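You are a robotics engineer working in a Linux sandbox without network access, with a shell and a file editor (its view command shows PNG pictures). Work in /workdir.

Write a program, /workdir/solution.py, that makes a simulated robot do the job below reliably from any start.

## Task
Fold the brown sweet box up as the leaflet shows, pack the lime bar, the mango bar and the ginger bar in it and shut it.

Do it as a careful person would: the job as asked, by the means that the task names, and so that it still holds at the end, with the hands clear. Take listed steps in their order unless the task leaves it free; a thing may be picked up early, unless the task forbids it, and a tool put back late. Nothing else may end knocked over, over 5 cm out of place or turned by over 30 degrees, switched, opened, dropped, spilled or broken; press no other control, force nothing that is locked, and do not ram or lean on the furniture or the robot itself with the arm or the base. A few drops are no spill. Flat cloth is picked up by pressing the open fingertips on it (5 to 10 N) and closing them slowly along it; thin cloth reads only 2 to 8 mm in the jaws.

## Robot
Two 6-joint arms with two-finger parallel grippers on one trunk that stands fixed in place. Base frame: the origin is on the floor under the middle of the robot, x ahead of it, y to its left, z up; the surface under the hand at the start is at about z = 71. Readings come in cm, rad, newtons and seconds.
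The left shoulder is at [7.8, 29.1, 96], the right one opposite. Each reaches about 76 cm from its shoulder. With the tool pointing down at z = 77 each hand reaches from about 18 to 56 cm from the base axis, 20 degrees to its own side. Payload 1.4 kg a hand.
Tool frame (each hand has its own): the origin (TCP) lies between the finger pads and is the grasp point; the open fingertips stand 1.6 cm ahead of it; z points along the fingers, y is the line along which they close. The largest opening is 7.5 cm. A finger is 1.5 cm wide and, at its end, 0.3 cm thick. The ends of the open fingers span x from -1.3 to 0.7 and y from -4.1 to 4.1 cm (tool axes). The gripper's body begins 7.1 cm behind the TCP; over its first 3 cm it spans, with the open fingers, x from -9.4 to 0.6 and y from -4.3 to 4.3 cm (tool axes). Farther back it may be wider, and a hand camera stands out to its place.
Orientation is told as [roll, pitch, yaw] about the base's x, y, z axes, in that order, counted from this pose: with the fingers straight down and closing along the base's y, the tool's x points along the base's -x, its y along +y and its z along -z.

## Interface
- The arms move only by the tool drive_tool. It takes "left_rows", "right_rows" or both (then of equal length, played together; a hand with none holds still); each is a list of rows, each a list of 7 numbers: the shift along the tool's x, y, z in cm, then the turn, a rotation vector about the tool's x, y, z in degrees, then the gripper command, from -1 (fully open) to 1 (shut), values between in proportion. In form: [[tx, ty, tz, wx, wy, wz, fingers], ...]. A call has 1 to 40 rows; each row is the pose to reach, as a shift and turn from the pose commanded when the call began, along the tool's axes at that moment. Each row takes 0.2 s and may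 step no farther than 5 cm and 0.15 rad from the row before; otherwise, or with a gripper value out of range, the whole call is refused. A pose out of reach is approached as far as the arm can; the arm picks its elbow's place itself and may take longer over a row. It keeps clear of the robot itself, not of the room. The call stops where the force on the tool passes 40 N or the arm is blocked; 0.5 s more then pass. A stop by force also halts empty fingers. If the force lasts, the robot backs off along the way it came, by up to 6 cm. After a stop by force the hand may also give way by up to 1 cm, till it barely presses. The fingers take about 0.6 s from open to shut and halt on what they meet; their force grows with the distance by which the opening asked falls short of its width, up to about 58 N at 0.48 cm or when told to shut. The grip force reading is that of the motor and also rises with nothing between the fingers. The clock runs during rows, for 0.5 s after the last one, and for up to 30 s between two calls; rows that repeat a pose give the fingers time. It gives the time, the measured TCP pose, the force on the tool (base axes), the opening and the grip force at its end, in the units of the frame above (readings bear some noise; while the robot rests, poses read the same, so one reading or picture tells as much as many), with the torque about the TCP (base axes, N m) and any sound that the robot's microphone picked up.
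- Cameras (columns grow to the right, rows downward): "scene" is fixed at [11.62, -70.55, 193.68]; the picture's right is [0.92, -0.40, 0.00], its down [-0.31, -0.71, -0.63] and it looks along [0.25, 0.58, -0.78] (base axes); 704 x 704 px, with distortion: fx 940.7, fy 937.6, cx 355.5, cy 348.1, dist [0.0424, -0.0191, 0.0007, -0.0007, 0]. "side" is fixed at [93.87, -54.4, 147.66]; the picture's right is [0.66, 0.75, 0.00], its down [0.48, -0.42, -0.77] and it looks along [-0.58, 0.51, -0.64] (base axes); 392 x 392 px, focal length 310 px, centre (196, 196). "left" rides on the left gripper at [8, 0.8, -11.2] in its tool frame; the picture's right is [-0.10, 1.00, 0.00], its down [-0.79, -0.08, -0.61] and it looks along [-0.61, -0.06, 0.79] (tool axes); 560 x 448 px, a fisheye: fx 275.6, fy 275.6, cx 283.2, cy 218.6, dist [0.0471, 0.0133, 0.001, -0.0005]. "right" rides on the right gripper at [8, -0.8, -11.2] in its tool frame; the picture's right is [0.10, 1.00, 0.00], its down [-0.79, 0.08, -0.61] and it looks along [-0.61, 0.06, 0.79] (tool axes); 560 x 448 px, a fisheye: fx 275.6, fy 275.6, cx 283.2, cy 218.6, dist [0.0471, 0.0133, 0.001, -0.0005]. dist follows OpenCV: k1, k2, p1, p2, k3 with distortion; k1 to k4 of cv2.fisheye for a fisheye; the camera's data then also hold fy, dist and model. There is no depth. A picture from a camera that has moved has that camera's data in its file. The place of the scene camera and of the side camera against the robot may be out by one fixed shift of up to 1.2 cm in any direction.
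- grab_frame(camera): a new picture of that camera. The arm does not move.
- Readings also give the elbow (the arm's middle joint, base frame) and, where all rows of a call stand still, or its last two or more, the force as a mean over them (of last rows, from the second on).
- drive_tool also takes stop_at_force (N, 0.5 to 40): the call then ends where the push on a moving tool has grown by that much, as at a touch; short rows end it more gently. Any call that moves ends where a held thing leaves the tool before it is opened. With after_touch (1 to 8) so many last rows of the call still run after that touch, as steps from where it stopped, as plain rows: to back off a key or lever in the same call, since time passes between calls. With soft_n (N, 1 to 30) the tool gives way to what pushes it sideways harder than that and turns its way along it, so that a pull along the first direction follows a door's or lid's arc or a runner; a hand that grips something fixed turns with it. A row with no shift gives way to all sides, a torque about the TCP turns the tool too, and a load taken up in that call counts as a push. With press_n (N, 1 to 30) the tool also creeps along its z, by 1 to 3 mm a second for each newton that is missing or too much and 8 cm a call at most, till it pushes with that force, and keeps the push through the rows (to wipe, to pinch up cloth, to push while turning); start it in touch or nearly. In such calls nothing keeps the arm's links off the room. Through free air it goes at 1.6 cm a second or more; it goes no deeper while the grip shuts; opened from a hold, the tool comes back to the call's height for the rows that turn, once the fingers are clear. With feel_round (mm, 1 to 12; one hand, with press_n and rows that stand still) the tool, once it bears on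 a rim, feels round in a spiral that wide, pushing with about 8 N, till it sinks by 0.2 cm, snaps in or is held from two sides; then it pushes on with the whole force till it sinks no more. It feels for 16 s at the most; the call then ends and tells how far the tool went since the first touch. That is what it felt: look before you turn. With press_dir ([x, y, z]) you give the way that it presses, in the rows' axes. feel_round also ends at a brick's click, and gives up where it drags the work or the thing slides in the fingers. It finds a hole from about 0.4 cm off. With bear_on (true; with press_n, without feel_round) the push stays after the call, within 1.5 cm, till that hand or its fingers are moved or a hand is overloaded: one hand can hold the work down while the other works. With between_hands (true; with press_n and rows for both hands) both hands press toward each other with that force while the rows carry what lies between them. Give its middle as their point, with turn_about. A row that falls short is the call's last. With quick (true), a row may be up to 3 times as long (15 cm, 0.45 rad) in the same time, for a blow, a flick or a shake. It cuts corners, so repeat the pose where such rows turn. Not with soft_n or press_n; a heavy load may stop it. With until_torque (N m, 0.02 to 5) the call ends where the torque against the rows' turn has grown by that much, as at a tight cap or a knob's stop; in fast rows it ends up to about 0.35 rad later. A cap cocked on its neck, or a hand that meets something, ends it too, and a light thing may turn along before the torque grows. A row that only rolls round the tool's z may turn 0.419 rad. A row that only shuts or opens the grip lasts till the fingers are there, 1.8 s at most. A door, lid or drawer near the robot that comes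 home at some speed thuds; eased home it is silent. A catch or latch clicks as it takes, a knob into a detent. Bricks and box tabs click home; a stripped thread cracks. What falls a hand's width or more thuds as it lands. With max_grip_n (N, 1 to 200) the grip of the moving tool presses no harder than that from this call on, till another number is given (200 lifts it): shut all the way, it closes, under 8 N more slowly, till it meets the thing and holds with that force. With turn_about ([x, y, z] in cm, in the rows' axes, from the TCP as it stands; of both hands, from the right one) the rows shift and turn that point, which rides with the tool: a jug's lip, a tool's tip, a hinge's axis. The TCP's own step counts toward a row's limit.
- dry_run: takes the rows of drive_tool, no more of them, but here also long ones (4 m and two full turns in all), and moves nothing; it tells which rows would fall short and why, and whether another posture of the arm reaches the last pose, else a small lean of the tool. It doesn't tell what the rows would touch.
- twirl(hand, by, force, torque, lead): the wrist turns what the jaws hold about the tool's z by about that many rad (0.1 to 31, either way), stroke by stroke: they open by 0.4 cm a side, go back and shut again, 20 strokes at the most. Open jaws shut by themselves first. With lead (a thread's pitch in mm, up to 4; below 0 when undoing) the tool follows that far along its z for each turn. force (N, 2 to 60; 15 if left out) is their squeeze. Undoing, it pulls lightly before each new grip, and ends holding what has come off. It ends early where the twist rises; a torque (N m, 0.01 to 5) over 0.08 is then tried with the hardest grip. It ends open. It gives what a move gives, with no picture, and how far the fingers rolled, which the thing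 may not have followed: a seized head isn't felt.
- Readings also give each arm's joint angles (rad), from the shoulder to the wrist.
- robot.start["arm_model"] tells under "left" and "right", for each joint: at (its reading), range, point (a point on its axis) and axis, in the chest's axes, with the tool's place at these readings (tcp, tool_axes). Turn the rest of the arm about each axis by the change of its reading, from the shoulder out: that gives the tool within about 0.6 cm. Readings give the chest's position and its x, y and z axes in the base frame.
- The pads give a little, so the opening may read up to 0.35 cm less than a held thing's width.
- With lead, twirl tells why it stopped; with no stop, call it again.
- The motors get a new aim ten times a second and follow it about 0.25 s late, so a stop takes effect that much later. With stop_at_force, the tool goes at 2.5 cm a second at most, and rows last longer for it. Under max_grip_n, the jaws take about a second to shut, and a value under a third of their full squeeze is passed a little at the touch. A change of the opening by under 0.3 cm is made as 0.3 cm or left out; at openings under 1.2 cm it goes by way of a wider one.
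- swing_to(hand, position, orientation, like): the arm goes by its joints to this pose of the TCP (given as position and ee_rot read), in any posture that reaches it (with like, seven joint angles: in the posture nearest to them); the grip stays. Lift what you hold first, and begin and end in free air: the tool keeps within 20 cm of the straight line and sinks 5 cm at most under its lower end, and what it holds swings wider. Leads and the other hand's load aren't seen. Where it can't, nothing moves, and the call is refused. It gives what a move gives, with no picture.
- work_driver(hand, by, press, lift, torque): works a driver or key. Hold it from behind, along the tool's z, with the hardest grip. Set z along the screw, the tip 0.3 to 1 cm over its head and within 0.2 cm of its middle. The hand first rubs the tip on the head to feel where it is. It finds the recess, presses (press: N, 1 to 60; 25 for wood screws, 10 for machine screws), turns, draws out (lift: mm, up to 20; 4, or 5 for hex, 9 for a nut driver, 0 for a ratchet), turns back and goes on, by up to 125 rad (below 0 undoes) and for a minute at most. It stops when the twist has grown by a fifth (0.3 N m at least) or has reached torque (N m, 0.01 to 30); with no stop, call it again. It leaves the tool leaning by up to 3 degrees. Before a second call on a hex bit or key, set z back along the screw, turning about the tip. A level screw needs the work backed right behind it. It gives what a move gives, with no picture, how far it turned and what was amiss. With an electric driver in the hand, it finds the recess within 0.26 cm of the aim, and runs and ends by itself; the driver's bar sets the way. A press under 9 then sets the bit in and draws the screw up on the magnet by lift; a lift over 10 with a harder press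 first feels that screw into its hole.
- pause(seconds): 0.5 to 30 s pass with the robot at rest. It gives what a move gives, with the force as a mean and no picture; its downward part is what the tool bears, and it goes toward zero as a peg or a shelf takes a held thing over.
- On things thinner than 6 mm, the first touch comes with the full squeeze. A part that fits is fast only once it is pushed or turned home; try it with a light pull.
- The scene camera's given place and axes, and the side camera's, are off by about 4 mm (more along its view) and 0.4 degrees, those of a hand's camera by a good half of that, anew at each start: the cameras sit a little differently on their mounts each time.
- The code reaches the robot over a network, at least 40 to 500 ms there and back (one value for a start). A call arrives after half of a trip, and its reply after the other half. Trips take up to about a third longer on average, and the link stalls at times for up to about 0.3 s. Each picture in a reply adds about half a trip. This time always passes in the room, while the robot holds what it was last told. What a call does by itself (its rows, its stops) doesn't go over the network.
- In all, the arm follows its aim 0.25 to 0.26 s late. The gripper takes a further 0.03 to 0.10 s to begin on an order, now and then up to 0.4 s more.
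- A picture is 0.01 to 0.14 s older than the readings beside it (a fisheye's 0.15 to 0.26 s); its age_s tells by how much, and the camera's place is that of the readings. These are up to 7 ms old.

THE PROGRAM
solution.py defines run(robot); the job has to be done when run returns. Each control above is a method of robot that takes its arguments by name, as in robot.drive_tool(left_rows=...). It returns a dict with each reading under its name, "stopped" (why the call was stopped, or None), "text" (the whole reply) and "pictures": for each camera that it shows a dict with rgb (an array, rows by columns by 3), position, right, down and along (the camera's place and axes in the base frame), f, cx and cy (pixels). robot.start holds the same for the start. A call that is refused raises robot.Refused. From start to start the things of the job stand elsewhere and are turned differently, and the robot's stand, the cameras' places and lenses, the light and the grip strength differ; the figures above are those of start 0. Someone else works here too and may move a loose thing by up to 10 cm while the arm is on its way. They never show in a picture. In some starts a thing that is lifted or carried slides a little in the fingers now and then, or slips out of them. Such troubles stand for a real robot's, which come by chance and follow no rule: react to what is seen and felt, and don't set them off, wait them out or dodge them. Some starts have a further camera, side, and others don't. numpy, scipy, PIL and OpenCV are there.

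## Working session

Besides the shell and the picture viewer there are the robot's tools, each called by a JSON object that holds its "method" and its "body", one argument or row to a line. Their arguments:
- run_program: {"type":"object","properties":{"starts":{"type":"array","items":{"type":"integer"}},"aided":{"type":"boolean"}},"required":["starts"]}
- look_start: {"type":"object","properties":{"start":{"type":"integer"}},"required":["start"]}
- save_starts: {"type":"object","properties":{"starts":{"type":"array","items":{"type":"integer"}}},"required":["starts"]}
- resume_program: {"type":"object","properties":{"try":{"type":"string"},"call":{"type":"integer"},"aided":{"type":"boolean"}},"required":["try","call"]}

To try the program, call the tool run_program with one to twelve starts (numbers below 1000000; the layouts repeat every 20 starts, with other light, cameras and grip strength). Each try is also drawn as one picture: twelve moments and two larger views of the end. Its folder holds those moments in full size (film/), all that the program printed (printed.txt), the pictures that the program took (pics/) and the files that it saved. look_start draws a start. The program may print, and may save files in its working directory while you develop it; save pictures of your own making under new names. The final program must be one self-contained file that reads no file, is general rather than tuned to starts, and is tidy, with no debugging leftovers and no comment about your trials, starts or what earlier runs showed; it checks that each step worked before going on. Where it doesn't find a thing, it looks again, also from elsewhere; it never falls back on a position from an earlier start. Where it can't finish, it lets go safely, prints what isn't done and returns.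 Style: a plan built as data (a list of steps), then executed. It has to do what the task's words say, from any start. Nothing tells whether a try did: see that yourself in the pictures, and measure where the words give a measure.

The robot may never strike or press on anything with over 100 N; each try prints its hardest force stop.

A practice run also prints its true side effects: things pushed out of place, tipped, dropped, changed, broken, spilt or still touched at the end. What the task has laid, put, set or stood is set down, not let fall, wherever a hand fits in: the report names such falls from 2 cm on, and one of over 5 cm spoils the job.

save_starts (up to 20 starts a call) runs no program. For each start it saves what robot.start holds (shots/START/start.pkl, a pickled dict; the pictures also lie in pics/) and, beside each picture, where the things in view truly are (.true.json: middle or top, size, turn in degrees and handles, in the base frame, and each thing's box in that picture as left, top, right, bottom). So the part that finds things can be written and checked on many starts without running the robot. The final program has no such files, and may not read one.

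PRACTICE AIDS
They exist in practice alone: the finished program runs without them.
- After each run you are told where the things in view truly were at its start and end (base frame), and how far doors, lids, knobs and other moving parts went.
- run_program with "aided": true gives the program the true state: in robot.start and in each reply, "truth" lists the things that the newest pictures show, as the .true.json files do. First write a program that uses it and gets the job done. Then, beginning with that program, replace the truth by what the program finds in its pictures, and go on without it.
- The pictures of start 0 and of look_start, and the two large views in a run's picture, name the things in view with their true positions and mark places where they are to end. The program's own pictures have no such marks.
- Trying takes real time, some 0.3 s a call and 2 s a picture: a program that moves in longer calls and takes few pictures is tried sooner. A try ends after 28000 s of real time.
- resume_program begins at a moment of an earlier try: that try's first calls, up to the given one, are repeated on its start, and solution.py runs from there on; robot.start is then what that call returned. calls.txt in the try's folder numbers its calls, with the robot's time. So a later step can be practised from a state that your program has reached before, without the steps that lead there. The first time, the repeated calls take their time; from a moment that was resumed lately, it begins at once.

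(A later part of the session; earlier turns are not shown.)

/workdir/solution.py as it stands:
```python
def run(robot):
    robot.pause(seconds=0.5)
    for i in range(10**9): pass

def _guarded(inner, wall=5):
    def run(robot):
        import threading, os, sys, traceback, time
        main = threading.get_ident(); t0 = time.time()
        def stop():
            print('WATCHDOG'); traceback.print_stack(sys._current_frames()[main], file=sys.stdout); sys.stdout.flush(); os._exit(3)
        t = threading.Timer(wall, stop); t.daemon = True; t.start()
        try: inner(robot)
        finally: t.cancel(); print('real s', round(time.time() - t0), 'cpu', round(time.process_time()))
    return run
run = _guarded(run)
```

View /workdir/v/a.png

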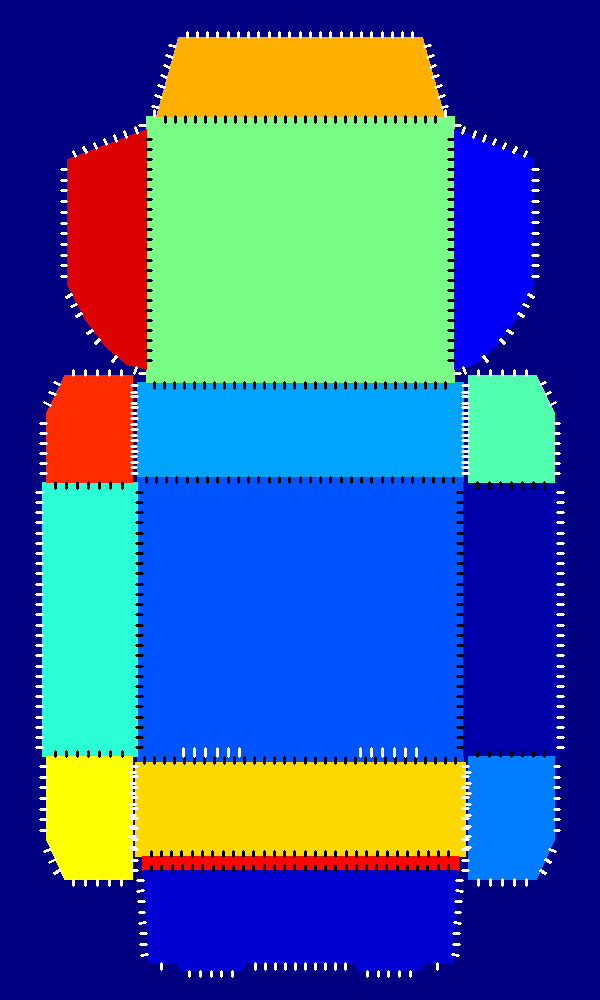

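```bash
cd /workdir; ls -la . src dev; ls runs | head -80
```

```text
.:
total 48
drwxr-xr-x 10 agent agent 4096 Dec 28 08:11 .
drwxr-xr-x 22 root  root  4096 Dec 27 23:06 ..
drwxr-xr-x  2 agent agent 4096 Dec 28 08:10 __pycache__
drwxr-xr-x  2 agent agent 4096 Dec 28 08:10 dev
drwxr-xr-x  2 agent agent 4096 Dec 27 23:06 pics
drwxr-xr-x 26 agent agent 4096 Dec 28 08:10 runs
drwxr-xr-x 22 agent agent 4096 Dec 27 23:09 shots
-rw-r--r--  1 agent agent  619 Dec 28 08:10 solution.py
drwxr-xr-x  2 agent agent 4096 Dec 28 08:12 src
drwxr-xr-x  3 agent agent 4096 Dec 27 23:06 start0
drwxr-xr-x  2 agent agent 4096 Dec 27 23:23 v

dev:
total 112
drwxr-xr-x  2 agent agent 4096 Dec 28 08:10 .
drwxr-xr-x 10 agent agent 4096 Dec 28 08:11 ..
-rw-r--r--  1 agent agent  642 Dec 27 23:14 e1.py
-rw-r--r--  1 agent agent 1011 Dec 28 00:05 e10.py
-rw-r--r--  1 agent agent 1927 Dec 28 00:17 e11.py
-rw-r--r--  1 agent agent 2127 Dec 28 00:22 e12.py
-rw-r--r--  1 agent agent 1376 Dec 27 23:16 e2.py
-rw-r--r--  1 agent agent 1046 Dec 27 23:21 e3.py
-rw-r--r--  1 agent agent  799 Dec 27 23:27 e4.py
-rw-r--r--  1 agent agent 1137 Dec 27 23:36 e5.py
-rw-r--r--  1 agent agent 1655 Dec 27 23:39 e6.py
-rw-r--r--  1 agent agent 1415 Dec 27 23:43 e7.py
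-rw-r--r--  1 agent agent 1489 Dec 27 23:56 e8.py
-rw-r--r--  1 agent agent  812 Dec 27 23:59 e9.py
-rw-r--r--  1 agent agent  547 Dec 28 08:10 guard.py
-rw-r--r--  1 agent agent 1636 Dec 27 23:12 kin.py
-rwxr-xr-x  1 agent agent  136 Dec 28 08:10 mk.sh
-rw-r--r--  1 agent agent 1602 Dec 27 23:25 model.py
-rw-r--r--  1 agent agent 1460 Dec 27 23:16 sheet.py
-rw-r--r--  1 agent agent 1072 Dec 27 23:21 t1.py
-rw-r--r--  1 agent agent 1301 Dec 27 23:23 t2.py
-rw-r--r--  1 agent agent 1800 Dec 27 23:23 t3.py
-rw-r--r--  1 agent agent  909 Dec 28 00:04 t4.py
-rw-r--r--  1 agent agent 1437 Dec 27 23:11 util.py
-rw-r--r--  1 agent agent 3668 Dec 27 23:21 vis0.py
-rw-r--r--  1 agent agent 4308 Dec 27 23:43 xcal.py
-rw-r--r--  1 agent agent 3657 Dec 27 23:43 xlib.py

src:
total 20
drwxr-xr-x  2 agent agent 4096 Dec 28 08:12 .
drwxr-xr-x 10 agent agent 4096 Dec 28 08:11 ..
-rw-r--r--  1 agent agent 1814 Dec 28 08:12 a_geo.py
-rw-r--r--  1 agent agent 5733 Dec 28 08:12 c_box.py
002_start4
003_start14
004_start4
005_start1
006_start1
007_start1
008_start1
009_start16
010_start1
011_start1
012_start1
013_start1
014_start1
015_start1
016_start1
017_start1
018_start1
019_start1
020_start1
021_start1
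022_start10
022_start2
022_start7
023_start1
```

```bash
cd /workdir; cat src/a_geo.py src/c_box.py; cat dev/util.py dev/guard.py dev/mk.sh
```

```text
"""Folds a mailer box from its flat blank, packs three bars and shuts it.

Lengths are in cm, forces in N, and angles in degrees unless they are joint angles.
"""
import cv2
import numpy as np
from scipy.spatial.transform import Rotation

HANDS = ('left', 'right')
EX, EY, EZ = np.eye(3)
DOWN = np.diag([-1.0, 1.0, -1.0])


class Failed(Exception):
    """A step cannot be finished."""


# ---------------------------------------------------------------- geometry

def unit(v):
    v = np.asarray(v, float)
    return v / (np.linalg.norm(v, axis=-1, keepdims=True) + 1e-12)


def cross(a, b):
    a, b = np.asarray(a, float), np.asarray(b, float)
    return a[..., [1, 2, 0]] * b[..., [2, 0, 1]] - a[..., [2, 0, 1]] * b[..., [1, 2, 0]]


def exp_rot(v):
    angle = np.sqrt(v[0] ** 2 + v[1] ** 2 + v[2] ** 2) + 1e-12
    x, y, z = v[0] / angle, v[1] / angle, v[2] / angle
    k = np.array([[0, -z, y], [z, 0, -x], [-y, x, 0]])
    return np.eye(3) + np.sin(angle) * k + (1 - np.cos(angle)) * k @ k


def log_rot(R):
    return Rotation.from_matrix(R).as_rotvec()


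def turn(axis, degrees):
    return exp_rot(np.asarray(axis, float) * np.radians(degrees))


def sin(degrees):
    return np.sin(np.radians(degrees))


def cos(degrees):
    return np.cos(np.radians(degrees))


def heading(v):
    return np.degrees(np.arctan2(v[1], v[0]))


def wrap(degrees):
    return (degrees + 180) % 360 - 180


def frame(z, y):
    """Tool axes with the fingers along z, closing along y."""
    z = unit(z)
    y = unit(np.asarray(y, float) - z * (np.asarray(y, float) @ z))
    return np.column_stack([cross(y, z), y, z])


def leaning(azimuth, tilt, roll):
    """Tool axes with the fingers tilted from straight down toward an azimuth, then rolled."""
    return turn(EZ, azimuth) @ turn(EY, -tilt) @ DOWN @ turn(EZ, roll)


# ---------------------------------------------------------------- the blank
# Box frame: the origin is the middle of the base, in the middle of the card; y runs toward the lid.

HALF_CARD = 0.15


def mirrored(points):
    return [(-x, y) for x, y in points[::-1]]


def symmetric(half):
    return half + mirrored(half)


def make_panels():
    """Name: (parent, point on the crease, way out from the crease, outline), all as they lie flat."""
    panels = {'base': (None, (0, 0), (1, 0), symmetric([(8.15, -7.15), (8.15, 7.15)]))}
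    for side, sign in (('left', -1), ('right', 1)):
        def outline(points):
            return points if sign > 0 else mirrored(points)
        panels[side + ' side'] = ('base', (sign * 8.15, 0), (sign, 0),
                                  outline([(8.15, -6.85), (12.88, -6.85), (12.88, 6.85), (8.15, 6.85)]))
        panels[side + ' front ear'] = (side + ' side', (sign * 10.55, -6.85), (0, -1), outline(
            [(8.42, -6.85), (8.42, -13.0), (11.8, -13.0), (12.7, -11.0), (12.7, -6.85)]))
        panels[side + ' back ear'] = (side + ' side', (sign * 10.55, 6.85), (0, 1), outline(
            [(12.7, 6.85), (12.7, 10.3), (11.8, 12.2), (8.42, 12.2), (8.42, 6.85)]))
    panels['front wall'] = ('base', (0, -7.15), (0, -1), symmetric([(8.25, -11.85), (8.25, -7.15)]))
    panels['wall top'] = ('front wall', (0, -11.85), (0, -1), symmetric([(7.9, -12.55), (7.9, -11.85)]))
    panels['inner wall'] = ('wall top', (0, -12.55), (0, -1), symmetric(
        [(2.7, -17.2), (2.9, -17.55), (6.0, -17.55), (6.2, -17.2), (7.6, -17.2), (7.87, -12.55)]))
    panels['back wall'] = ('base', (0, 7.15), (0, 1), symmetric([(8.15, 7.15), (8.15, 11.85)]))
    panels['lid'] = ('back wall', (0, 11.85), (0, 1), symmetric([(7.72, 11.85), (7.72, 25.17)]))
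    panels['lid flap'] = ('lid', (0, 25.17), (0, 1), symmetric([(7.2, 25.17), (6.1, 29.1)]))
    wing = [(7.7, 12.5), (8.7, 12.75), (9.7, 13.6), (10.7, 14.9), (11.65, 16.7), (11.65, 23.0), (7.7, 24.5)]
    panels['left lid wing'] = ('lid', (-7.7, 18.55), (-1, 0), mirrored(wing))
    panels['right lid wing'] = ('lid', (7.7, 18.55), (1, 0), wing)
    return panels


class Blank:
    """The panels of the box, their creases and points along their edges."""

    GRID = 0.05
    SLOTS = [[(2.55, -6.85), (2.55, -6.4), (6.3, -6.4), (6.3, -6.85)]]

    def __init__(self):
        panels = make_panels()
        self.names = list(panels)
        self.index = {name: i for i, name in enumerate(self.names)}
        self.parent = [self.index.get(p[0]) for p in panels.values()]
        self.pivot = np.array([(*p[1], 0) for p in panels.values()], float)
        self.out = np.array([(*p[2], 0) for p in panels.values()], float)
        self.axis = cross(self.out, EZ)
        self.outline = [np.array([(*v, 0) for v in p[3]], float) for p in panels.values()]
        self.below = np.eye(len(panels), dtype=bool)
        for i in range(1, len(panels)):
            self.below[:, i] |= self.below[:, self.parent[i]]
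        self.map = np.full((1000, 600), -1, np.int8)
        for i, outline in enumerate(self.outline):
            mask = np.zeros(self.map.shape, np.uint8)
            cv2.fillPoly(mask, [np.round(self.cell(outline)).astype(np.int32)], 1)
            self.map[mask > 0] = i
        self.sample_edges()

    def cell(self, flat):
        return (flat[..., :2] + (15, 19)) / self.GRID

    def panel_at(self, flat):
        c = np.clip(np.round(self.cell(flat)), 0, (599, 999)).astype(int)
        return self.map[c[..., 1], c[..., 0]]

    def sample_edges(self):
        rows = []
        loops = list(enumerate(self.outline))
        loops += [(0, np.array([(*v, 0) for v in s])) for s in self.SLOTS + [mirrored(s) for s in self.SLOTS]]
        edge = 0
        for i, loop in loops:
            for a, b in zip(loop, np.roll(loop, -1, 0)):
                length = np.linalg.norm(b - a)
                edge += 1
                if length < 0.9:
                    continue
                count = max(1, int((length - 0.4) / 0.5))
                normal = cross(unit(b - a), EZ)
                for s in 0.2 + (np.arange(count) + 0.5) / count * (length - 0.4):
                    p = a + s * (b - a) / length
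                    beyond = self.panel_at(p + 0.12 * normal)
                    crease = i > 0 and beyond == self.parent[i]
                    if crease or beyond in (-1, i) or self.parent[beyond] != i:
                        rows.append((*p, *normal, i, edge, crease))
        rows = np.array(rows, float)
        self.points, self.normals = rows[:, :3], rows[:, 3:6]
        self.owner, self.edge, self.crease = rows[:, 6].astype(int), rows[:, 7].astype(int), rows[:, 8] > 0

    def fold(self, R0, t0, angles):
        """Rotation and shift of each panel, from where it lies in the flat blank."""
        R, t = [R0], [t0]
        for i in range(1, len(self.names)):
            Q, j = turn(self.axis[i], angles[i]), self.parent[i]
            R.append(R[j] @ Q)
            t.append(t[j] + R[j] @ (self.pivot[i] - Q @ self.pivot[i]))
        return np.array(R), np.array(t)

    def hidden(self, R, t, eye, points, margin=0.45):
        """Which points lie behind a panel, as seen from the eye."""
        eyes = np.einsum('kji,kj->ki', R, eye - t)[:, None]
        local = (points[None] - t[:, None]) @ R
        with np.errstate(divide='ignore', invalid='ignore'):
            s = np.nan_to_num(eyes[..., 2] / (eyes[..., 2] - local[..., 2]), posinf=9, neginf=9).clip(-1, 9)
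        hit = self.panel_at(eyes + s[..., None] * (local - eyes)) == np.arange(len(R))[:, None]
        before = (s > 0) & ((1 - s) * np.linalg.norm(points - eye, axis=1) > margin)
        return (hit & before).any(0)


BLANK = Blank()
import json,glob,pickle,numpy as np,cv2
from PIL import Image
def load_start(i): return pickle.load(open(f'/workdir/shots/{i}/start.pkl','rb'))
def truth(i):
    T={}
    for f in glob.glob(f'/workdir/shots/{i}/pics/*.true.json'):
        for t in json.load(open(f))['things']: T[t['name']]=t
    return T
def load_pic(path):
    p=json.load(open(path[:-4]+'.json')); p['rgb']=np.array(Image.open(path).convert('RGB'))
    for k in ('position','right','down','along'): p[k]=np.array(p[k],float)
    return p
def project(p,P):
    P=np.asarray(P,float); d=P-p['position']
    x,y,z=d@p['right'],d@p['down'],d@p['along']
    fx=p['f'];fy=p.get('fy',fx); m=p.get('model'); k=p.get('dist')
    if m=='fisheye':
        r=np.hypot(x,y)+1e-9; t=np.arctan2(r,z); td=t*(1+k[0]*t**2+k[1]*t**4+k[2]*t**6+k[3]*t**8)
        u,v=x/r*td,y/r*td
    else:
        u,v=x/z,y/z
        if k is not None:
            r2=u*u+v*v; g=1+k[0]*r2+k[1]*r2**2+k[4]*r2**3
            u,v=u*g+2*k[2]*u*v+k[3]*(r2+2*u*u),v*g+k[2]*(r2+2*v*v)+2*k[3]*u*v
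    return np.stack([fx*u+p['cx'],fy*v+p['cy']],-1)
def ortho(p,c,yaw,xr,yr,z,s=20,interp=cv2.INTER_CUBIC):
    xs=np.arange(xr[0],xr[1],1/s); ys=np.arange(yr[1],yr[0],-1/s)
    X,Y=np.meshgrid(xs,ys); a=np.radians(yaw)
    P=np.stack([c[0]+np.cos(a)*X-np.sin(a)*Y,c[1]+np.sin(a)*X+np.cos(a)*Y,np.full_like(X,z)],-1)
    uv=project(p,P).astype(np.float32)
    return cv2.remap(p['rgb'],uv[...,0],uv[...,1],interp)
def _guarded(inner, wall=LIMIT_S):
    def run(robot):
        import threading, os, sys, traceback, time
        main = threading.get_ident(); t0 = time.time()
        def stop():
            print('WATCHDOG'); traceback.print_stack(sys._current_frames()[main], file=sys.stdout); sys.stdout.flush(); os._exit(3)
        t = threading.Timer(wall, stop); t.daemon = True; t.start()
        try: inner(robot)
        finally: t.cancel(); print('real s', round(time.time() - t0), 'cpu', round(time.process_time()))
    return run
run = _guarded(run)
#!/bin/bash
cd /workdir; (cat "$@"; echo; sed "s/LIMIT_S/${LIMIT:-400}/" dev/guard.py) > solution.py; python3 -m py_compile solution.py
```

```bash
cd /workdir; cat dev/xlib.py dev/xcal.py dev/vis0.py
```

```text
import numpy as np, json
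from scipy.spatial.transform import Rotation as Rot
np.set_printoptions(precision=2,suppress=True,linewidth=160)
DOWN=np.diag([-1.,1.,-1.])
def rotv(v): return Rot.from_rotvec(v).as_matrix()
def logR(R): return Rot.from_matrix(R).as_rotvec()
def rpy2R(rpy): return Rot.from_euler('xyz',rpy).as_matrix()@DOWN
def R2rpy(R): return Rot.from_matrix(R@DOWN).as_euler('xyz')
def Rz(d): return rotv([0,0,np.radians(d)])
def Rx(d): return rotv([np.radians(d),0,0])
def Ry(d): return rotv([0,np.radians(d),0])
def unit(v): v=np.array(v,float); return v/np.linalg.norm(v)
def frame(z,y):
    z=unit(z); y=np.array(y,float); y=unit(y-z*(y@z)); return np.column_stack([np.cross(y,z),y,z])
class X:
    def __init__(s,robot):
        s.r=robot; s.log=[]; s.st=dict(robot.start); s.cmd={}; s.g={}
        if 'left_position' not in s.st or 'right_position' not in s.st: s.st.update(robot.pause(seconds=0.5))
        for h in ('left','right'):
            s.cmd[h]=s.pose(h); s.g[h]=float(np.clip(1-2*s.st[h+'_finger_gap']/7.49,-1,1))
    def pose(s,h): return np.array(s.st[h+'_position'],float),rpy2R(s.st[h+'_ee_rot'])
    def F(s,h): return np.array(s.st[h+'_wrist_force'])
    def upd(s,r): s.st.update(r); return r
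    def dense(s,h,way,v,w):
        p,R=s.cmd[h]; g=s.g[h]; out=[]
        for wp in way:
            p1=p if wp[0] is None else np.array(wp[0],float); R1=R if wp[1] is None else wp[1]; g1=wp[2] if len(wp)>2 else g
            rv=logR(R1@R.T); n=int(max(1,np.ceil(np.linalg.norm(p1-p)/v-1e-6),np.ceil(np.linalg.norm(rv)/w-1e-6)))
            for k in range(1,n+1): out.append((p+(p1-p)*k/n,rotv(rv*k/n)@R,g+(g1-g)*k/n))
            p,R,g=p1,R1,g1
        return out
    def go(s,v=3.0,w=0.13,tag='',quiet=False,**kw):
        D={h:s.dense(h,kw.pop(h),v,w) for h in ('left','right') if h in kw}
        n=max(len(d) for d in D.values())
        for d in D.values(): d+= [d[-1]]*(n-len(d))
        for i in range(0,n,40):
            a={}
            for h,d in D.items():
                p0,R0=s.cmd[h]
                a[h+'_rows']=[[*map(float,R0.T@(p-p0)),*map(float,np.degrees(logR(R0.T@R))),float(g)] for p,R,g in d[i:i+40]]
            r=s.upd(s.r.drive_tool(**a,**kw))
            for h,d in D.items():
                p,R,g=d[i:i+40][-1]; s.g[h]=g
                s.log.append((h,tag,p,R,{k:v for k,v in r.items() if k.startswith(h)},r['stopped']))
                if any(k.startswith(h+' hand out') for k in r): s.cmd[h]=s.pose(h); continue
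                s.cmd[h]=s.pose(h) if r['stopped'] or 'press_n' in kw else (p,R)
            if r['stopped']: break
        for h in ([] if quiet else D):
            p,R=s.pose(h); t=D[h][-1]
            print(f"{tag} {h[0]} p{p} e{p-t[0]} er{np.degrees(logR(R@t[1].T)).round(1)} F{s.F(h)} gap{s.st[h+'_finger_gap']}",r['stopped'] or '',*[f'{k}={r[k]}' for k in r if 'sound' in k or 'heard' in k])
        return r
    def dump(s):
        import pickle; pickle.dump(s.log,open('log.pkl','wb'))
    def swing(s,h,p,R,**k):
        r=s.upd(s.r.swing_to(hand=h,position=list(map(float,p)),orientation=list(map(float,R2rpy(R))),**k)); s.cmd[h]=(np.array(p,float),R); return r
    def pic(s,*cams):
        out=[]
        for c in cams:
            r=s.r.grab_frame(camera=c); out.append(r['pictures'][c]); s.st['truth']=r.get('truth')
        return out
    def T(s): return {t['name'].replace('brown sweet box','').strip():t for t in s.st.get('truth') or []}
    def ang(s,tag=''):
        T=s.T(); b=T.get('',{})
        print('   ',tag,'box',b.get('centre'),b.get('yaw'),b.get('tilt'),{''.join(w[0] for w in n.split()):t['now'] for n,t in T.items() if abs(t.get('now',0))>0.5})
def axis_rot(a,t):
    K=np.array([[0,-a[2],a[1]],[a[2],0,-a[0]],[-a[1],a[0],0]])
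    return np.eye(3)+np.sin(t)*K+(1-np.cos(t))*K@K
class Arm:
    def __init__(s,start,hand):
        m=start['arm_model'][hand]; k=[0,1,3,4,5,6]
        C=np.array(start['chest axes']).T; c=np.array(start['chest position'])
        s.at=np.array(m['at'])[k]; s.rng=np.array(m['range'])[k]
        s.pt=np.array(m['point'])[k]@C.T+c; s.ax=np.array(m['axis'])[k]@C.T
        s.ax/=np.linalg.norm(s.ax,axis=1)[:,None]
        s.p0=C@np.array(m['tcp'])+c
        R=C@np.array(m['tool_axes']).T; u,_,v=np.linalg.svd(R); s.R0=u@v
        s.x=np.zeros(24); s.sig=np.r_[[0.06]*6,[.25]*3+[.005]*3,[0.004]*6,[.15]*3+[.004]*3]; s.C=np.diag(s.sig**2)
    def chain(s,q):
        R=np.eye(3);t=np.zeros(3);P=[];A=[]
        for i in range(6):
            P.append(R@s.pt[i]+t);A.append(R@s.ax[i])
            Q=axis_rot(s.ax[i],q[i]-s.at[i]); t=t+R@(s.pt[i]-Q@s.pt[i]); R=R@Q
        return R@s.p0+t,R@s.R0,np.array(P),np.array(A)
    def ik(s,p,R,q0=None,it=60):
        q=(s.at if q0 is None else q0).copy()
        for _ in range(it):
            pp,RR,P,A=s.chain(q)
            e=np.r_[p-pp,20*logR(R@RR.T)]
            if np.abs(e).max()<0.005: break
            J=np.vstack([np.cross(A,pp-P).T,20*A.T])
            d=np.linalg.solve(J.T@J+1.0*np.eye(6),J.T@e); d*=min(1,0.4/np.abs(d).max())
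            q=np.clip(q+d,s.rng[:,0],s.rng[:,1])
        return q,np.linalg.norm(e)
    def jac(s,q):
        p,R,P,A=s.chain(q); J=np.vstack([np.cross(A,p-P).T,A.T])
        coms=[(P[1]+P[2])/2,(P[2]+P[3])/2,(P[3]+P[4])/2,(P[4]+P[5])/2,P[5]+0.3*(p-P[5])]; m=[1.47,0.98,0.47,0.40,0.7]
        tau=np.array([sum(mm*np.cross(c-P[j],[0,0,-0.0981])@A[j] for k,(c,mm) in enumerate(zip(coms,m)) if k+1>=j) for j in range(6)])
        M=np.zeros((6,6)); M[:3,:3]=R; M[3:,3:]=R; M[:3,3:]=np.cross(R.T,-R@[8,0,-11.2]).T
        return np.hstack([J,M,J*tau,np.eye(6)])
    def err(s,q,mount=False):
        x=s.x.copy()
        if not mount: x[6:12]=0
        return s.jac(q)@x
def tool(az,tilt,roll): return Rz(az)@Ry(-tilt)@DOWN@Rz(roll)
KP=np.array([80,80,80,10,10,10.])
class Y(X):
    def __init__(s,robot,model):
        X.__init__(s,robot); s.arm={h:Arm(model,h) for h in ('left','right')}; s.box()
    def q(s,h): return np.array(s.st[h+'_joint angles'])[[0,1,3,4,5,6]]
    def box(s):
        if '' in s.T(): b=s.T()['']; s.c=np.array([*b['centre'][:2],73.0]); s.yaw=b['yaw']; s.B=Rz(s.yaw)
    def W(s,*p): return s.c+s.B@np.array(p,float)
    def cal(s,h):
        p=s.pic(h)[0]; s.box(); a=s.arm[h]; q=s.q(h); H=a.jac(q)
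        a.x[18:]=0; a.C[18:]=0; a.C[:,18:]=0; a.C[18:,18:]=np.diag(a.sig[18:]**2)
        d,good,r0,*_=fit_cam(p,s.c,s.yaw,s.pose(h)[0],H@a.x,reach=(30,20,12,8,5,3,2,2) if a.C[0,0]>0.003 else (12,8,5,3,2,2))
        if good.sum()>70:
            K=a.C@H.T@np.linalg.inv(H@a.C@H.T+np.diag([.05**2]*3+[.002**2]*3)); inn=d-H@a.x; a.x+=K@inn; a.C-=K@H@a.C
            print('cal',h,good.sum(),'inn',inn[:3],np.degrees(inn[3:]).round(1))
        else: print('cal failed',good.sum())
    def true(s,h):
        p,R=s.pose(h); d=s.arm[h].err(s.q(h)); return p+d[:3],rotv(d[3:])@R
    def toread(s,h,p,R,F=None):
        a=s.arm[h]; q,e=a.ik(p,R,s.q(h)); d=a.err(np.clip(q-a.x[:6],a.rng[:,0],a.rng[:,1])); pr,Rr=p-d[:3],rotv(-d[3:])@R
        q,e=a.ik(pr,Rr,q)
        if e>0.1: print('  !! out of reach',h,p,round(e,1),q)
        if F is not None:
            pp,RR,P,A=a.chain(q); J=np.vstack([np.cross(A,pp+1.6*RR[:,2]-P).T,A.T]); pr,Rr=a.chain(q+0.01*(J[:3].T@(s.B@np.array(F,float)))/KP)[:2]
        return pr,Rr
    def mv(s,tag='',**kw):
        for h in ('left','right'):
            if h in kw: kw[h]=[(*s.toread(h,np.array(p,float)-1.6*R[:,2],R,*F),1-2*g/7.5) for p,R,g,*F in kw[h]]
        r=s.go(tag=tag,quiet=True,**kw)
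        for h in ('left','right'):
            if h in kw:
                p,R=s.true(h); e=s.pose(h)[0]-kw[h][-1][0]
                print(tag,h[0],'tip',s.B.T@(p+1.6*R[:,2]-s.c),'e',s.B.T@e,'F',(s.B.T@s.F(h)).round(1),'gap',s.st[h+'_finger_gap'],s.st[h+'_gripper_force'],r['stopped'] or '',[f'{k}={r[k]}' for k in r if not k.startswith(('left_','right_','chest')) and k not in ('stopped','text','time_s','truth','pictures') and 'allow' not in k and 'stop' not in k] or '')
        return r
import cv2
from scipy import ndimage
def project(p,P):
    d=np.asarray(P,float)-p['position']
    x,y,z=d@p['right'],d@p['down'],d@p['along']
    fx=p['f'];fy=p.get('fy',fx); k=p.get('dist')
    if p.get('model')=='fisheye':
        r=np.hypot(x,y)+1e-9; t=np.arctan2(r,z); td=t*(1+k[0]*t**2+k[1]*t**4+k[2]*t**6+k[3]*t**8)
        u,v=x/r*td,y/r*td
    else:
        u,v=x/z,y/z
        if k is not None:
            r2=u*u+v*v; g=1+k[0]*r2+k[1]*r2**2+k[4]*r2**3
            u,v=u*g+2*k[2]*u*v+k[3]*(r2+2*u*u),v*g+k[2]*(r2+2*v*v)+2*k[3]*u*v
    return np.stack([fx*u+p['cx'],fy*v+p['cy']],-1)
HALF=[(0,29.1),(6.1,29.1),(7.2,25.2),(7.75,25.2),(7.75,24.5),(11.65,23.0),(11.65,16.7),(10.7,14.9),(9.7,13.6),(8.7,12.75),(7.75,12.5),(7.75,11.85),(8.15,11.85),(8.15,6.9),(8.42,6.9),(8.42,12.2),(11.8,12.2),(12.7,10.3),(12.7,6.9),(12.88,6.9),
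 (12.88,-6.9),(12.7,-6.9),(12.7,-11.0),(11.8,-13.0),(8.42,-13.0),(8.42,-6.9),(8.25,-6.9),(8.25,-12.0),(7.9,-12.0),(7.6,-17.2),(6.2,-17.2),(6.0,-17.55),(2.9,-17.55),(2.7,-17.2),(0,-17.2)]
OUT=np.array(HALF+[(-x,y) for x,y in HALF[-2:0:-1]])[::-1]
SLOTS=[np.array([(2.55,-6.85),(2.55,-6.4),(6.3,-6.4),(6.3,-6.85)]),np.array([(-6.3,-6.85),(-6.3,-6.4),(-2.55,-6.4),(-2.55,-6.85)])]
def samples(step=0.5):
    P=[];N=[];E=[];e=0
    for poly in [OUT]+SLOTS:
        for a,b in zip(poly,np.roll(poly,-1,0)):
            L=np.linalg.norm(b-a); e+=1
            if L<0.9: continue
            n=int(max(1,(L-0.4)/step)); t=(b-a)/L
            for s in (np.arange(n)+.5)/n*(L-0.4)+0.2: P.append([*(a+s*t),0.3]); N.append([t[1],-t[0],0]); E.append(e)
    return np.array(P),np.array(N),np.array(E)
def moved(p,d,pivot):
    R=rotv(d[3:]); q=dict(p); q['position']=pivot+R@(p['position']-pivot)+d[:3]
    for k in ('right','down','along'): q[k]=R@p[k]
    return q
def fit_cam(p,c,yaw,pivot,d0=None,reach=(30,20,12,8,5,3,2,2)):
    P,N,E=samples(); B=Rz(yaw); P=P@B.T+c; N=N@B.T; Tn=np.cross([0,0,1],N)
    im=p['rgb'].astype(np.float32); f=np.log(cv2.GaussianBlur(im[...,0]+im[...,1]-0.5*im[...,2],(0,0),0.8).clip(3)+10)
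    dark=cv2.dilate((cv2.GaussianBlur(im[...,0],(0,0),2)<0.33*np.percentile(im[...,0],90)).astype(np.uint8),np.ones((7,7),np.uint8))
    d=np.zeros(6) if d0 is None else d0.copy(); H,Wd=f.shape
    for r in reach:
        q=moved(p,d,pivot); u=project(q,P); t=project(q,P+0.05*Tn)-u; t/=np.linalg.norm(t,axis=1)[:,None]
        n=np.c_[t[:,1],-t[:,0]]; n*=np.sign(((project(q,P+0.05*N)-u)*n).sum(1))[:,None]
        s=np.arange(-r-1,r+1.01,0.5); pts=u[:,None]+s[None,:,None]*n[:,None]
        v=ndimage.map_coordinates(f,[pts[...,1],pts[...,0]],order=1,mode='nearest')
        dk=ndimage.map_coordinates(dark,[pts[...,1],pts[...,0]],order=0,mode='constant',cval=1)
        g=(v[:,:-4]-v[:,4:]); gw=g*(1-dk[:,2:-2]*(ndimage.map_coordinates(dark,[pts[...,1]-5*n[:,1:],pts[...,0]-5*n[:,:1]],order=0)[:,2:-2]))*np.exp(-0.5*(s[2:-2]/(r*0.9))**2); k=gw.argmax(1).clip(1,g.shape[1]-2); i=np.arange(len(k))
        a,b,cc=g[i,k-1],g[i,k],g[i,k+1]; off=s[2:-2][k]+0.5*np.clip(0.5*(a-cc)/np.minimum(a-2*b+cc,-1e-6),-1,1)
        ok=(gw[i,k]>0.08)&(u[:,0]>3)&(u[:,0]<Wd-4)&(u[:,1]>3)&(u[:,1]<H-4)
        tgt=u+off[:,None]*n
        for it in range(4):
            res=lambda d:((project(moved(p,d,pivot),P)-tgt)*n).sum(1)
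            r0=res(d); J=np.stack([(res(d+1e-4*e)-r0)/1e-4 for e in np.eye(6)],1)
            w=ok/(1+(r0/max(0.6,r/4))**2)**2/max(1,r/4)**2
            L=np.diag([1/1.0**2]*3+[1/0.08**2]*3)*3
            d-=np.linalg.solve(J.T@(J*w[:,None])+L,J.T@(w*r0)+L@d)
    r0=res(d); good=ok&(np.abs(r0)<1.2)
    scale=np.abs(((project(q,P+0.05*N)-u)*n).sum(1))/0.05
    return d,good,r0,moved(p,d,pivot),P,E,scale,ok
```

View /workdir/start0/pics/000_scene.png

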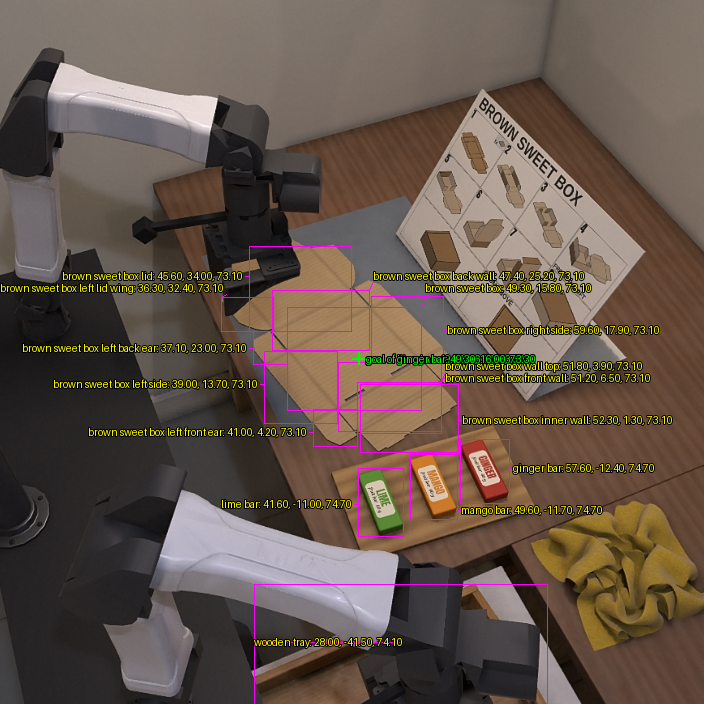

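View /workdir/start0/pics/000_left.png

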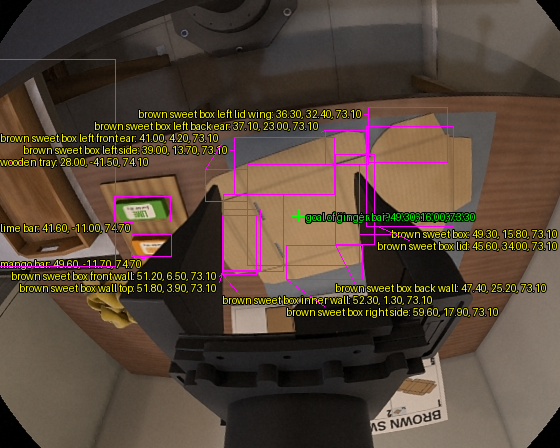

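```bash
cd /workdir; cat dev/e10.py dev/e11.py dev/model.py; ls v runs/019_start1 runs/019_start1/pics | head -80
```

```text
def run(robot):
    x=Y(robot,MODEL); W=x.W
    x.cal('left'); B=x.B
    x.mv(left=[(W(-6,0,9),B@tool(0,9,45),7)]); x.cal('left')
    def P(t,g,up=0,N=0,cmd=None):
        a=np.radians(t); return (W(-7.4-g/2*np.cos(a),0,0.3+up-g/2*np.sin(a)),B@tool(0,t,90),g if cmd is None else cmd,(0.3*N,0,-N))
    def show(tag): x.pic('left'); x.ang(tag)
    x.mv(left=[P(20,7,7)]); x.cal('left')
    x.mv(left=[P(20,7,1.5)]); x.cal('left')
    for t0,g in ((22,5.0),(25,4.0)):
        x.mv('touch',left=[P(t0,g+1,1),P(t0,g+1,-0.4)],v=1,max_grip_n=200); x.mv('press',left=[P(t0,g+1,-0.2,10)],v=0.7)
        x.mv('close',left=[P(t0,g+0.2,0,10)])
        x.mv('shut',left=[P(t0,g,0,10,0)]*3,max_grip_n=7); show('')
        for t in (t0-10,t0-20,t0-30,t0-40,-25):
            x.mv('roll',left=[P(t,x.st['left_finger_gap'],0,10,0)],w=0.07); show(str(t))
        g=x.st['left_finger_gap']
        x.mv('rel',left=[P(0,g,0,5,g+0.5),P(10,7,0,5),P(20,7,0.5)],max_grip_n=200); show('free')
    robot.pause(seconds=15); show('later')
def run(robot):
    x=Y(robot,MODEL); W=x.W
    def show(tag): x.pic('left'); x.ang(tag); x.box(); return x.T()['left side']['now']
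    x.cal('left'); x.cal('left'); th=show('free'); c0=x.c.copy()-[1,0,0]; B0=x.B
    def P(th,g,r=2.6,N=0,home=False):
        a=np.radians(th); c,B=(c0,B0) if home else (x.c,x.B); return (c+B@[-8.15-r*np.cos(a),0,0.15+r*np.sin(a)],B@tool(0,90-th,90),g,(0,0,-N))
    def q(**k): 
        import io,contextlib
        with contextlib.redirect_stdout(io.StringIO()): return x.mv(**k)
    for goal,wait in ((110,10),(130,10)):
        t=max(th,65)
        q(left=[P(t,6)]); q(left=[P(t,0)]*3); q(left=[P(t,0,home=True)]); T0=x.st['left_torque']
        q(left=[P(a,0,N=2,home=True) for a in np.linspace(t,goal,5)]+[P(goal,0,N=2,home=True)]*2); show(f'goal {goal} {T0} {x.st["left_torque"]}')
        r=robot.pause(seconds=wait); print(r['left_torque'],r['left_wrist_force'])
        q(left=[P(a,0) for a in np.linspace(goal,90,4)]); show('back')
        q(left=[P(90,7)]);q(left=[P(90,7,8)]); th=show(f'free after {wait}')
    x.mv(left=[(W(-12.5,2,8),x.B@tool(0,10,90),0)]); x.mv(left=[(W(-12.5,2,2.5),x.B@tool(0,10,90),0)])
    x.mv(right=[([38,-5,92],tool(45,20,0),0)]); x.cal('right')
    Rr=tool(55,40,0)
    x.mv(right=[(W(5,-5,7),Rr,0)]); x.cal('right')
    x.mv(right=[(W(5,-5,1),Rr,0),(W(5,-5,-0.2),Rr,0)],v=1)
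    x.mv('hold',right=[(W(5,-5,0),Rr,0,(1,1,-8))],v=1)
    arc=lambda a,r=3.4,F=0:(W(-8.15-r*np.cos(np.radians(a)),2,0.3+r*np.sin(np.radians(a))),x.B@tool(0,10,90),0,(F*np.sin(np.radians(a)),0,F*np.cos(np.radians(a))))
    for a0,a1 in ((50,90),(90,120),(120,140),(140,155),(155,170),(170,180)):
        x.mv('arc',left=[arc(a,F=3) for a in range(a0,a1+1,5)]+[arc(a1,F=3)]*2); x.pic('left'); x.ang(str(a1))
    robot.pause(seconds=10)
    x.mv(left=[arc(a) for a in range(170,79,-10)]+[(W(-13,2,8),x.B@tool(0,10,90),0)]); show('free')
    robot.pause(seconds=30); show('later')
MODEL={'arm_model': {'left': {'at': [0.36408, 0.36198, 0.0, 1.54462, 1.22819, 1.56155, 0.36442], 'range': [[-2.58309, 3.01942], [-1.53589, 2.05949], [0.0, 0.0], [0.03491, 3.05433], [-1.53589, 1.53589], [0.03491, 3.10669], [-2.05949, 2.05949]], 'point': [[6.0, 30.0, -4.09], [7.87, 29.29, 0.0], [7.87, 29.29, 0.0], [16.6, 25.96, 24.69], [40.07, 17.02, 22.28], [43.81, 15.6, 14.91], [40.13, 16.96, 11.35]], 'axis': [[0.0, 0.0, -1.0], [0.356, 0.9345, 0.0], [0.0, 0.0, 0.0], [0.356, 0.9345, 0.0], [0.356, 0.9345, 0.0], [0.9345, -0.356, 0.0068], [-0.0031, 0.011, 0.9999]], 'slides': [False, False, False, False, False, False, False], 'tcp': [35.77, 16.82, -1.76], 'tool_axes': [[-1.0, -0.0004, -0.0031], [-0.0003, 0.9999, -0.011], [0.0031, -0.011, -0.9999]]}, 'right': {'at': [0.41068, 0.43127, 0.0, 1.44758, 1.25489, 1.56661, 0.4112], 'range': [[-2.58309, 3.01942], [-1.53589, 2.05949], [0.0, 0.0], [0.03491, 3.05433], [-1.53589, 1.53589], [0.03491, 3.10669], [-2.05949, 2.05949]], 'point': [[6.0, -30.0, -4.09], [7.83, -29.2, 0.0], [7.83, -29.2, 0.0], [17.95, -24.79, 23.98], [41.02, -14.75, 22.27], [44.7, -13.15, 14.9], [41.1, -14.7, 11.34]], 'axis': [[0.0, 0.0, 1.0], [-0.3992, 0.9169, 0.0], [0.0, 0.0, 0.0], [-0.3992, 0.9169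, 0.0], [-0.3992, 0.9169, 0.0], [-0.9168, -0.3992, -0.0078], [0.0055, 0.007, -1.0]], 'slides': [False, False, False, False, False, False, False], 'tcp': [36.77, -14.61, -1.78], 'tool_axes': [[-1.0, 0.0005, -0.0055], [0.0005, 1.0, 0.007], [0.0055, 0.007, -1.0]]}}, 'chest axes': [[1.0, -0.0002, 0.0], [0.0002, 1.0, 0.0], [0.0, 0.0, 1.0]], 'chest position': [0.02, -0.02, 96.0]}
runs/019_start1:
calls.txt
film
film.png
pics
printed.txt
solution.py

runs/019_start1/pics:
064_left.json
064_left.png
065_left.json
065_left.png
068_left.json
068_left.png
070_left.json
070_left.png
071_left.json
071_left.png
072_left.json
072_left.png
077_left.json
077_left.png
080_left.json
080_left.png
085_left.json
085_left.png
089_left.json
089_left.png
094_left.json
094_left.png
097_left.json
097_left.png
100_left.json
100_left.png
105_left.json
105_left.png
109_left.json
109_left.png
114_left.json
114_left.png
117_left.json
117_left.png
122_left.json
122_left.png
124_left.json
124_left.png
127_left.json
127_left.png
130_left.json
130_left.png

v:
D.pkl
a.png
blank.png
leaflet.png
s0.png
scenes0.png
scenes1.png
scenes2.png
scenes3.png
```

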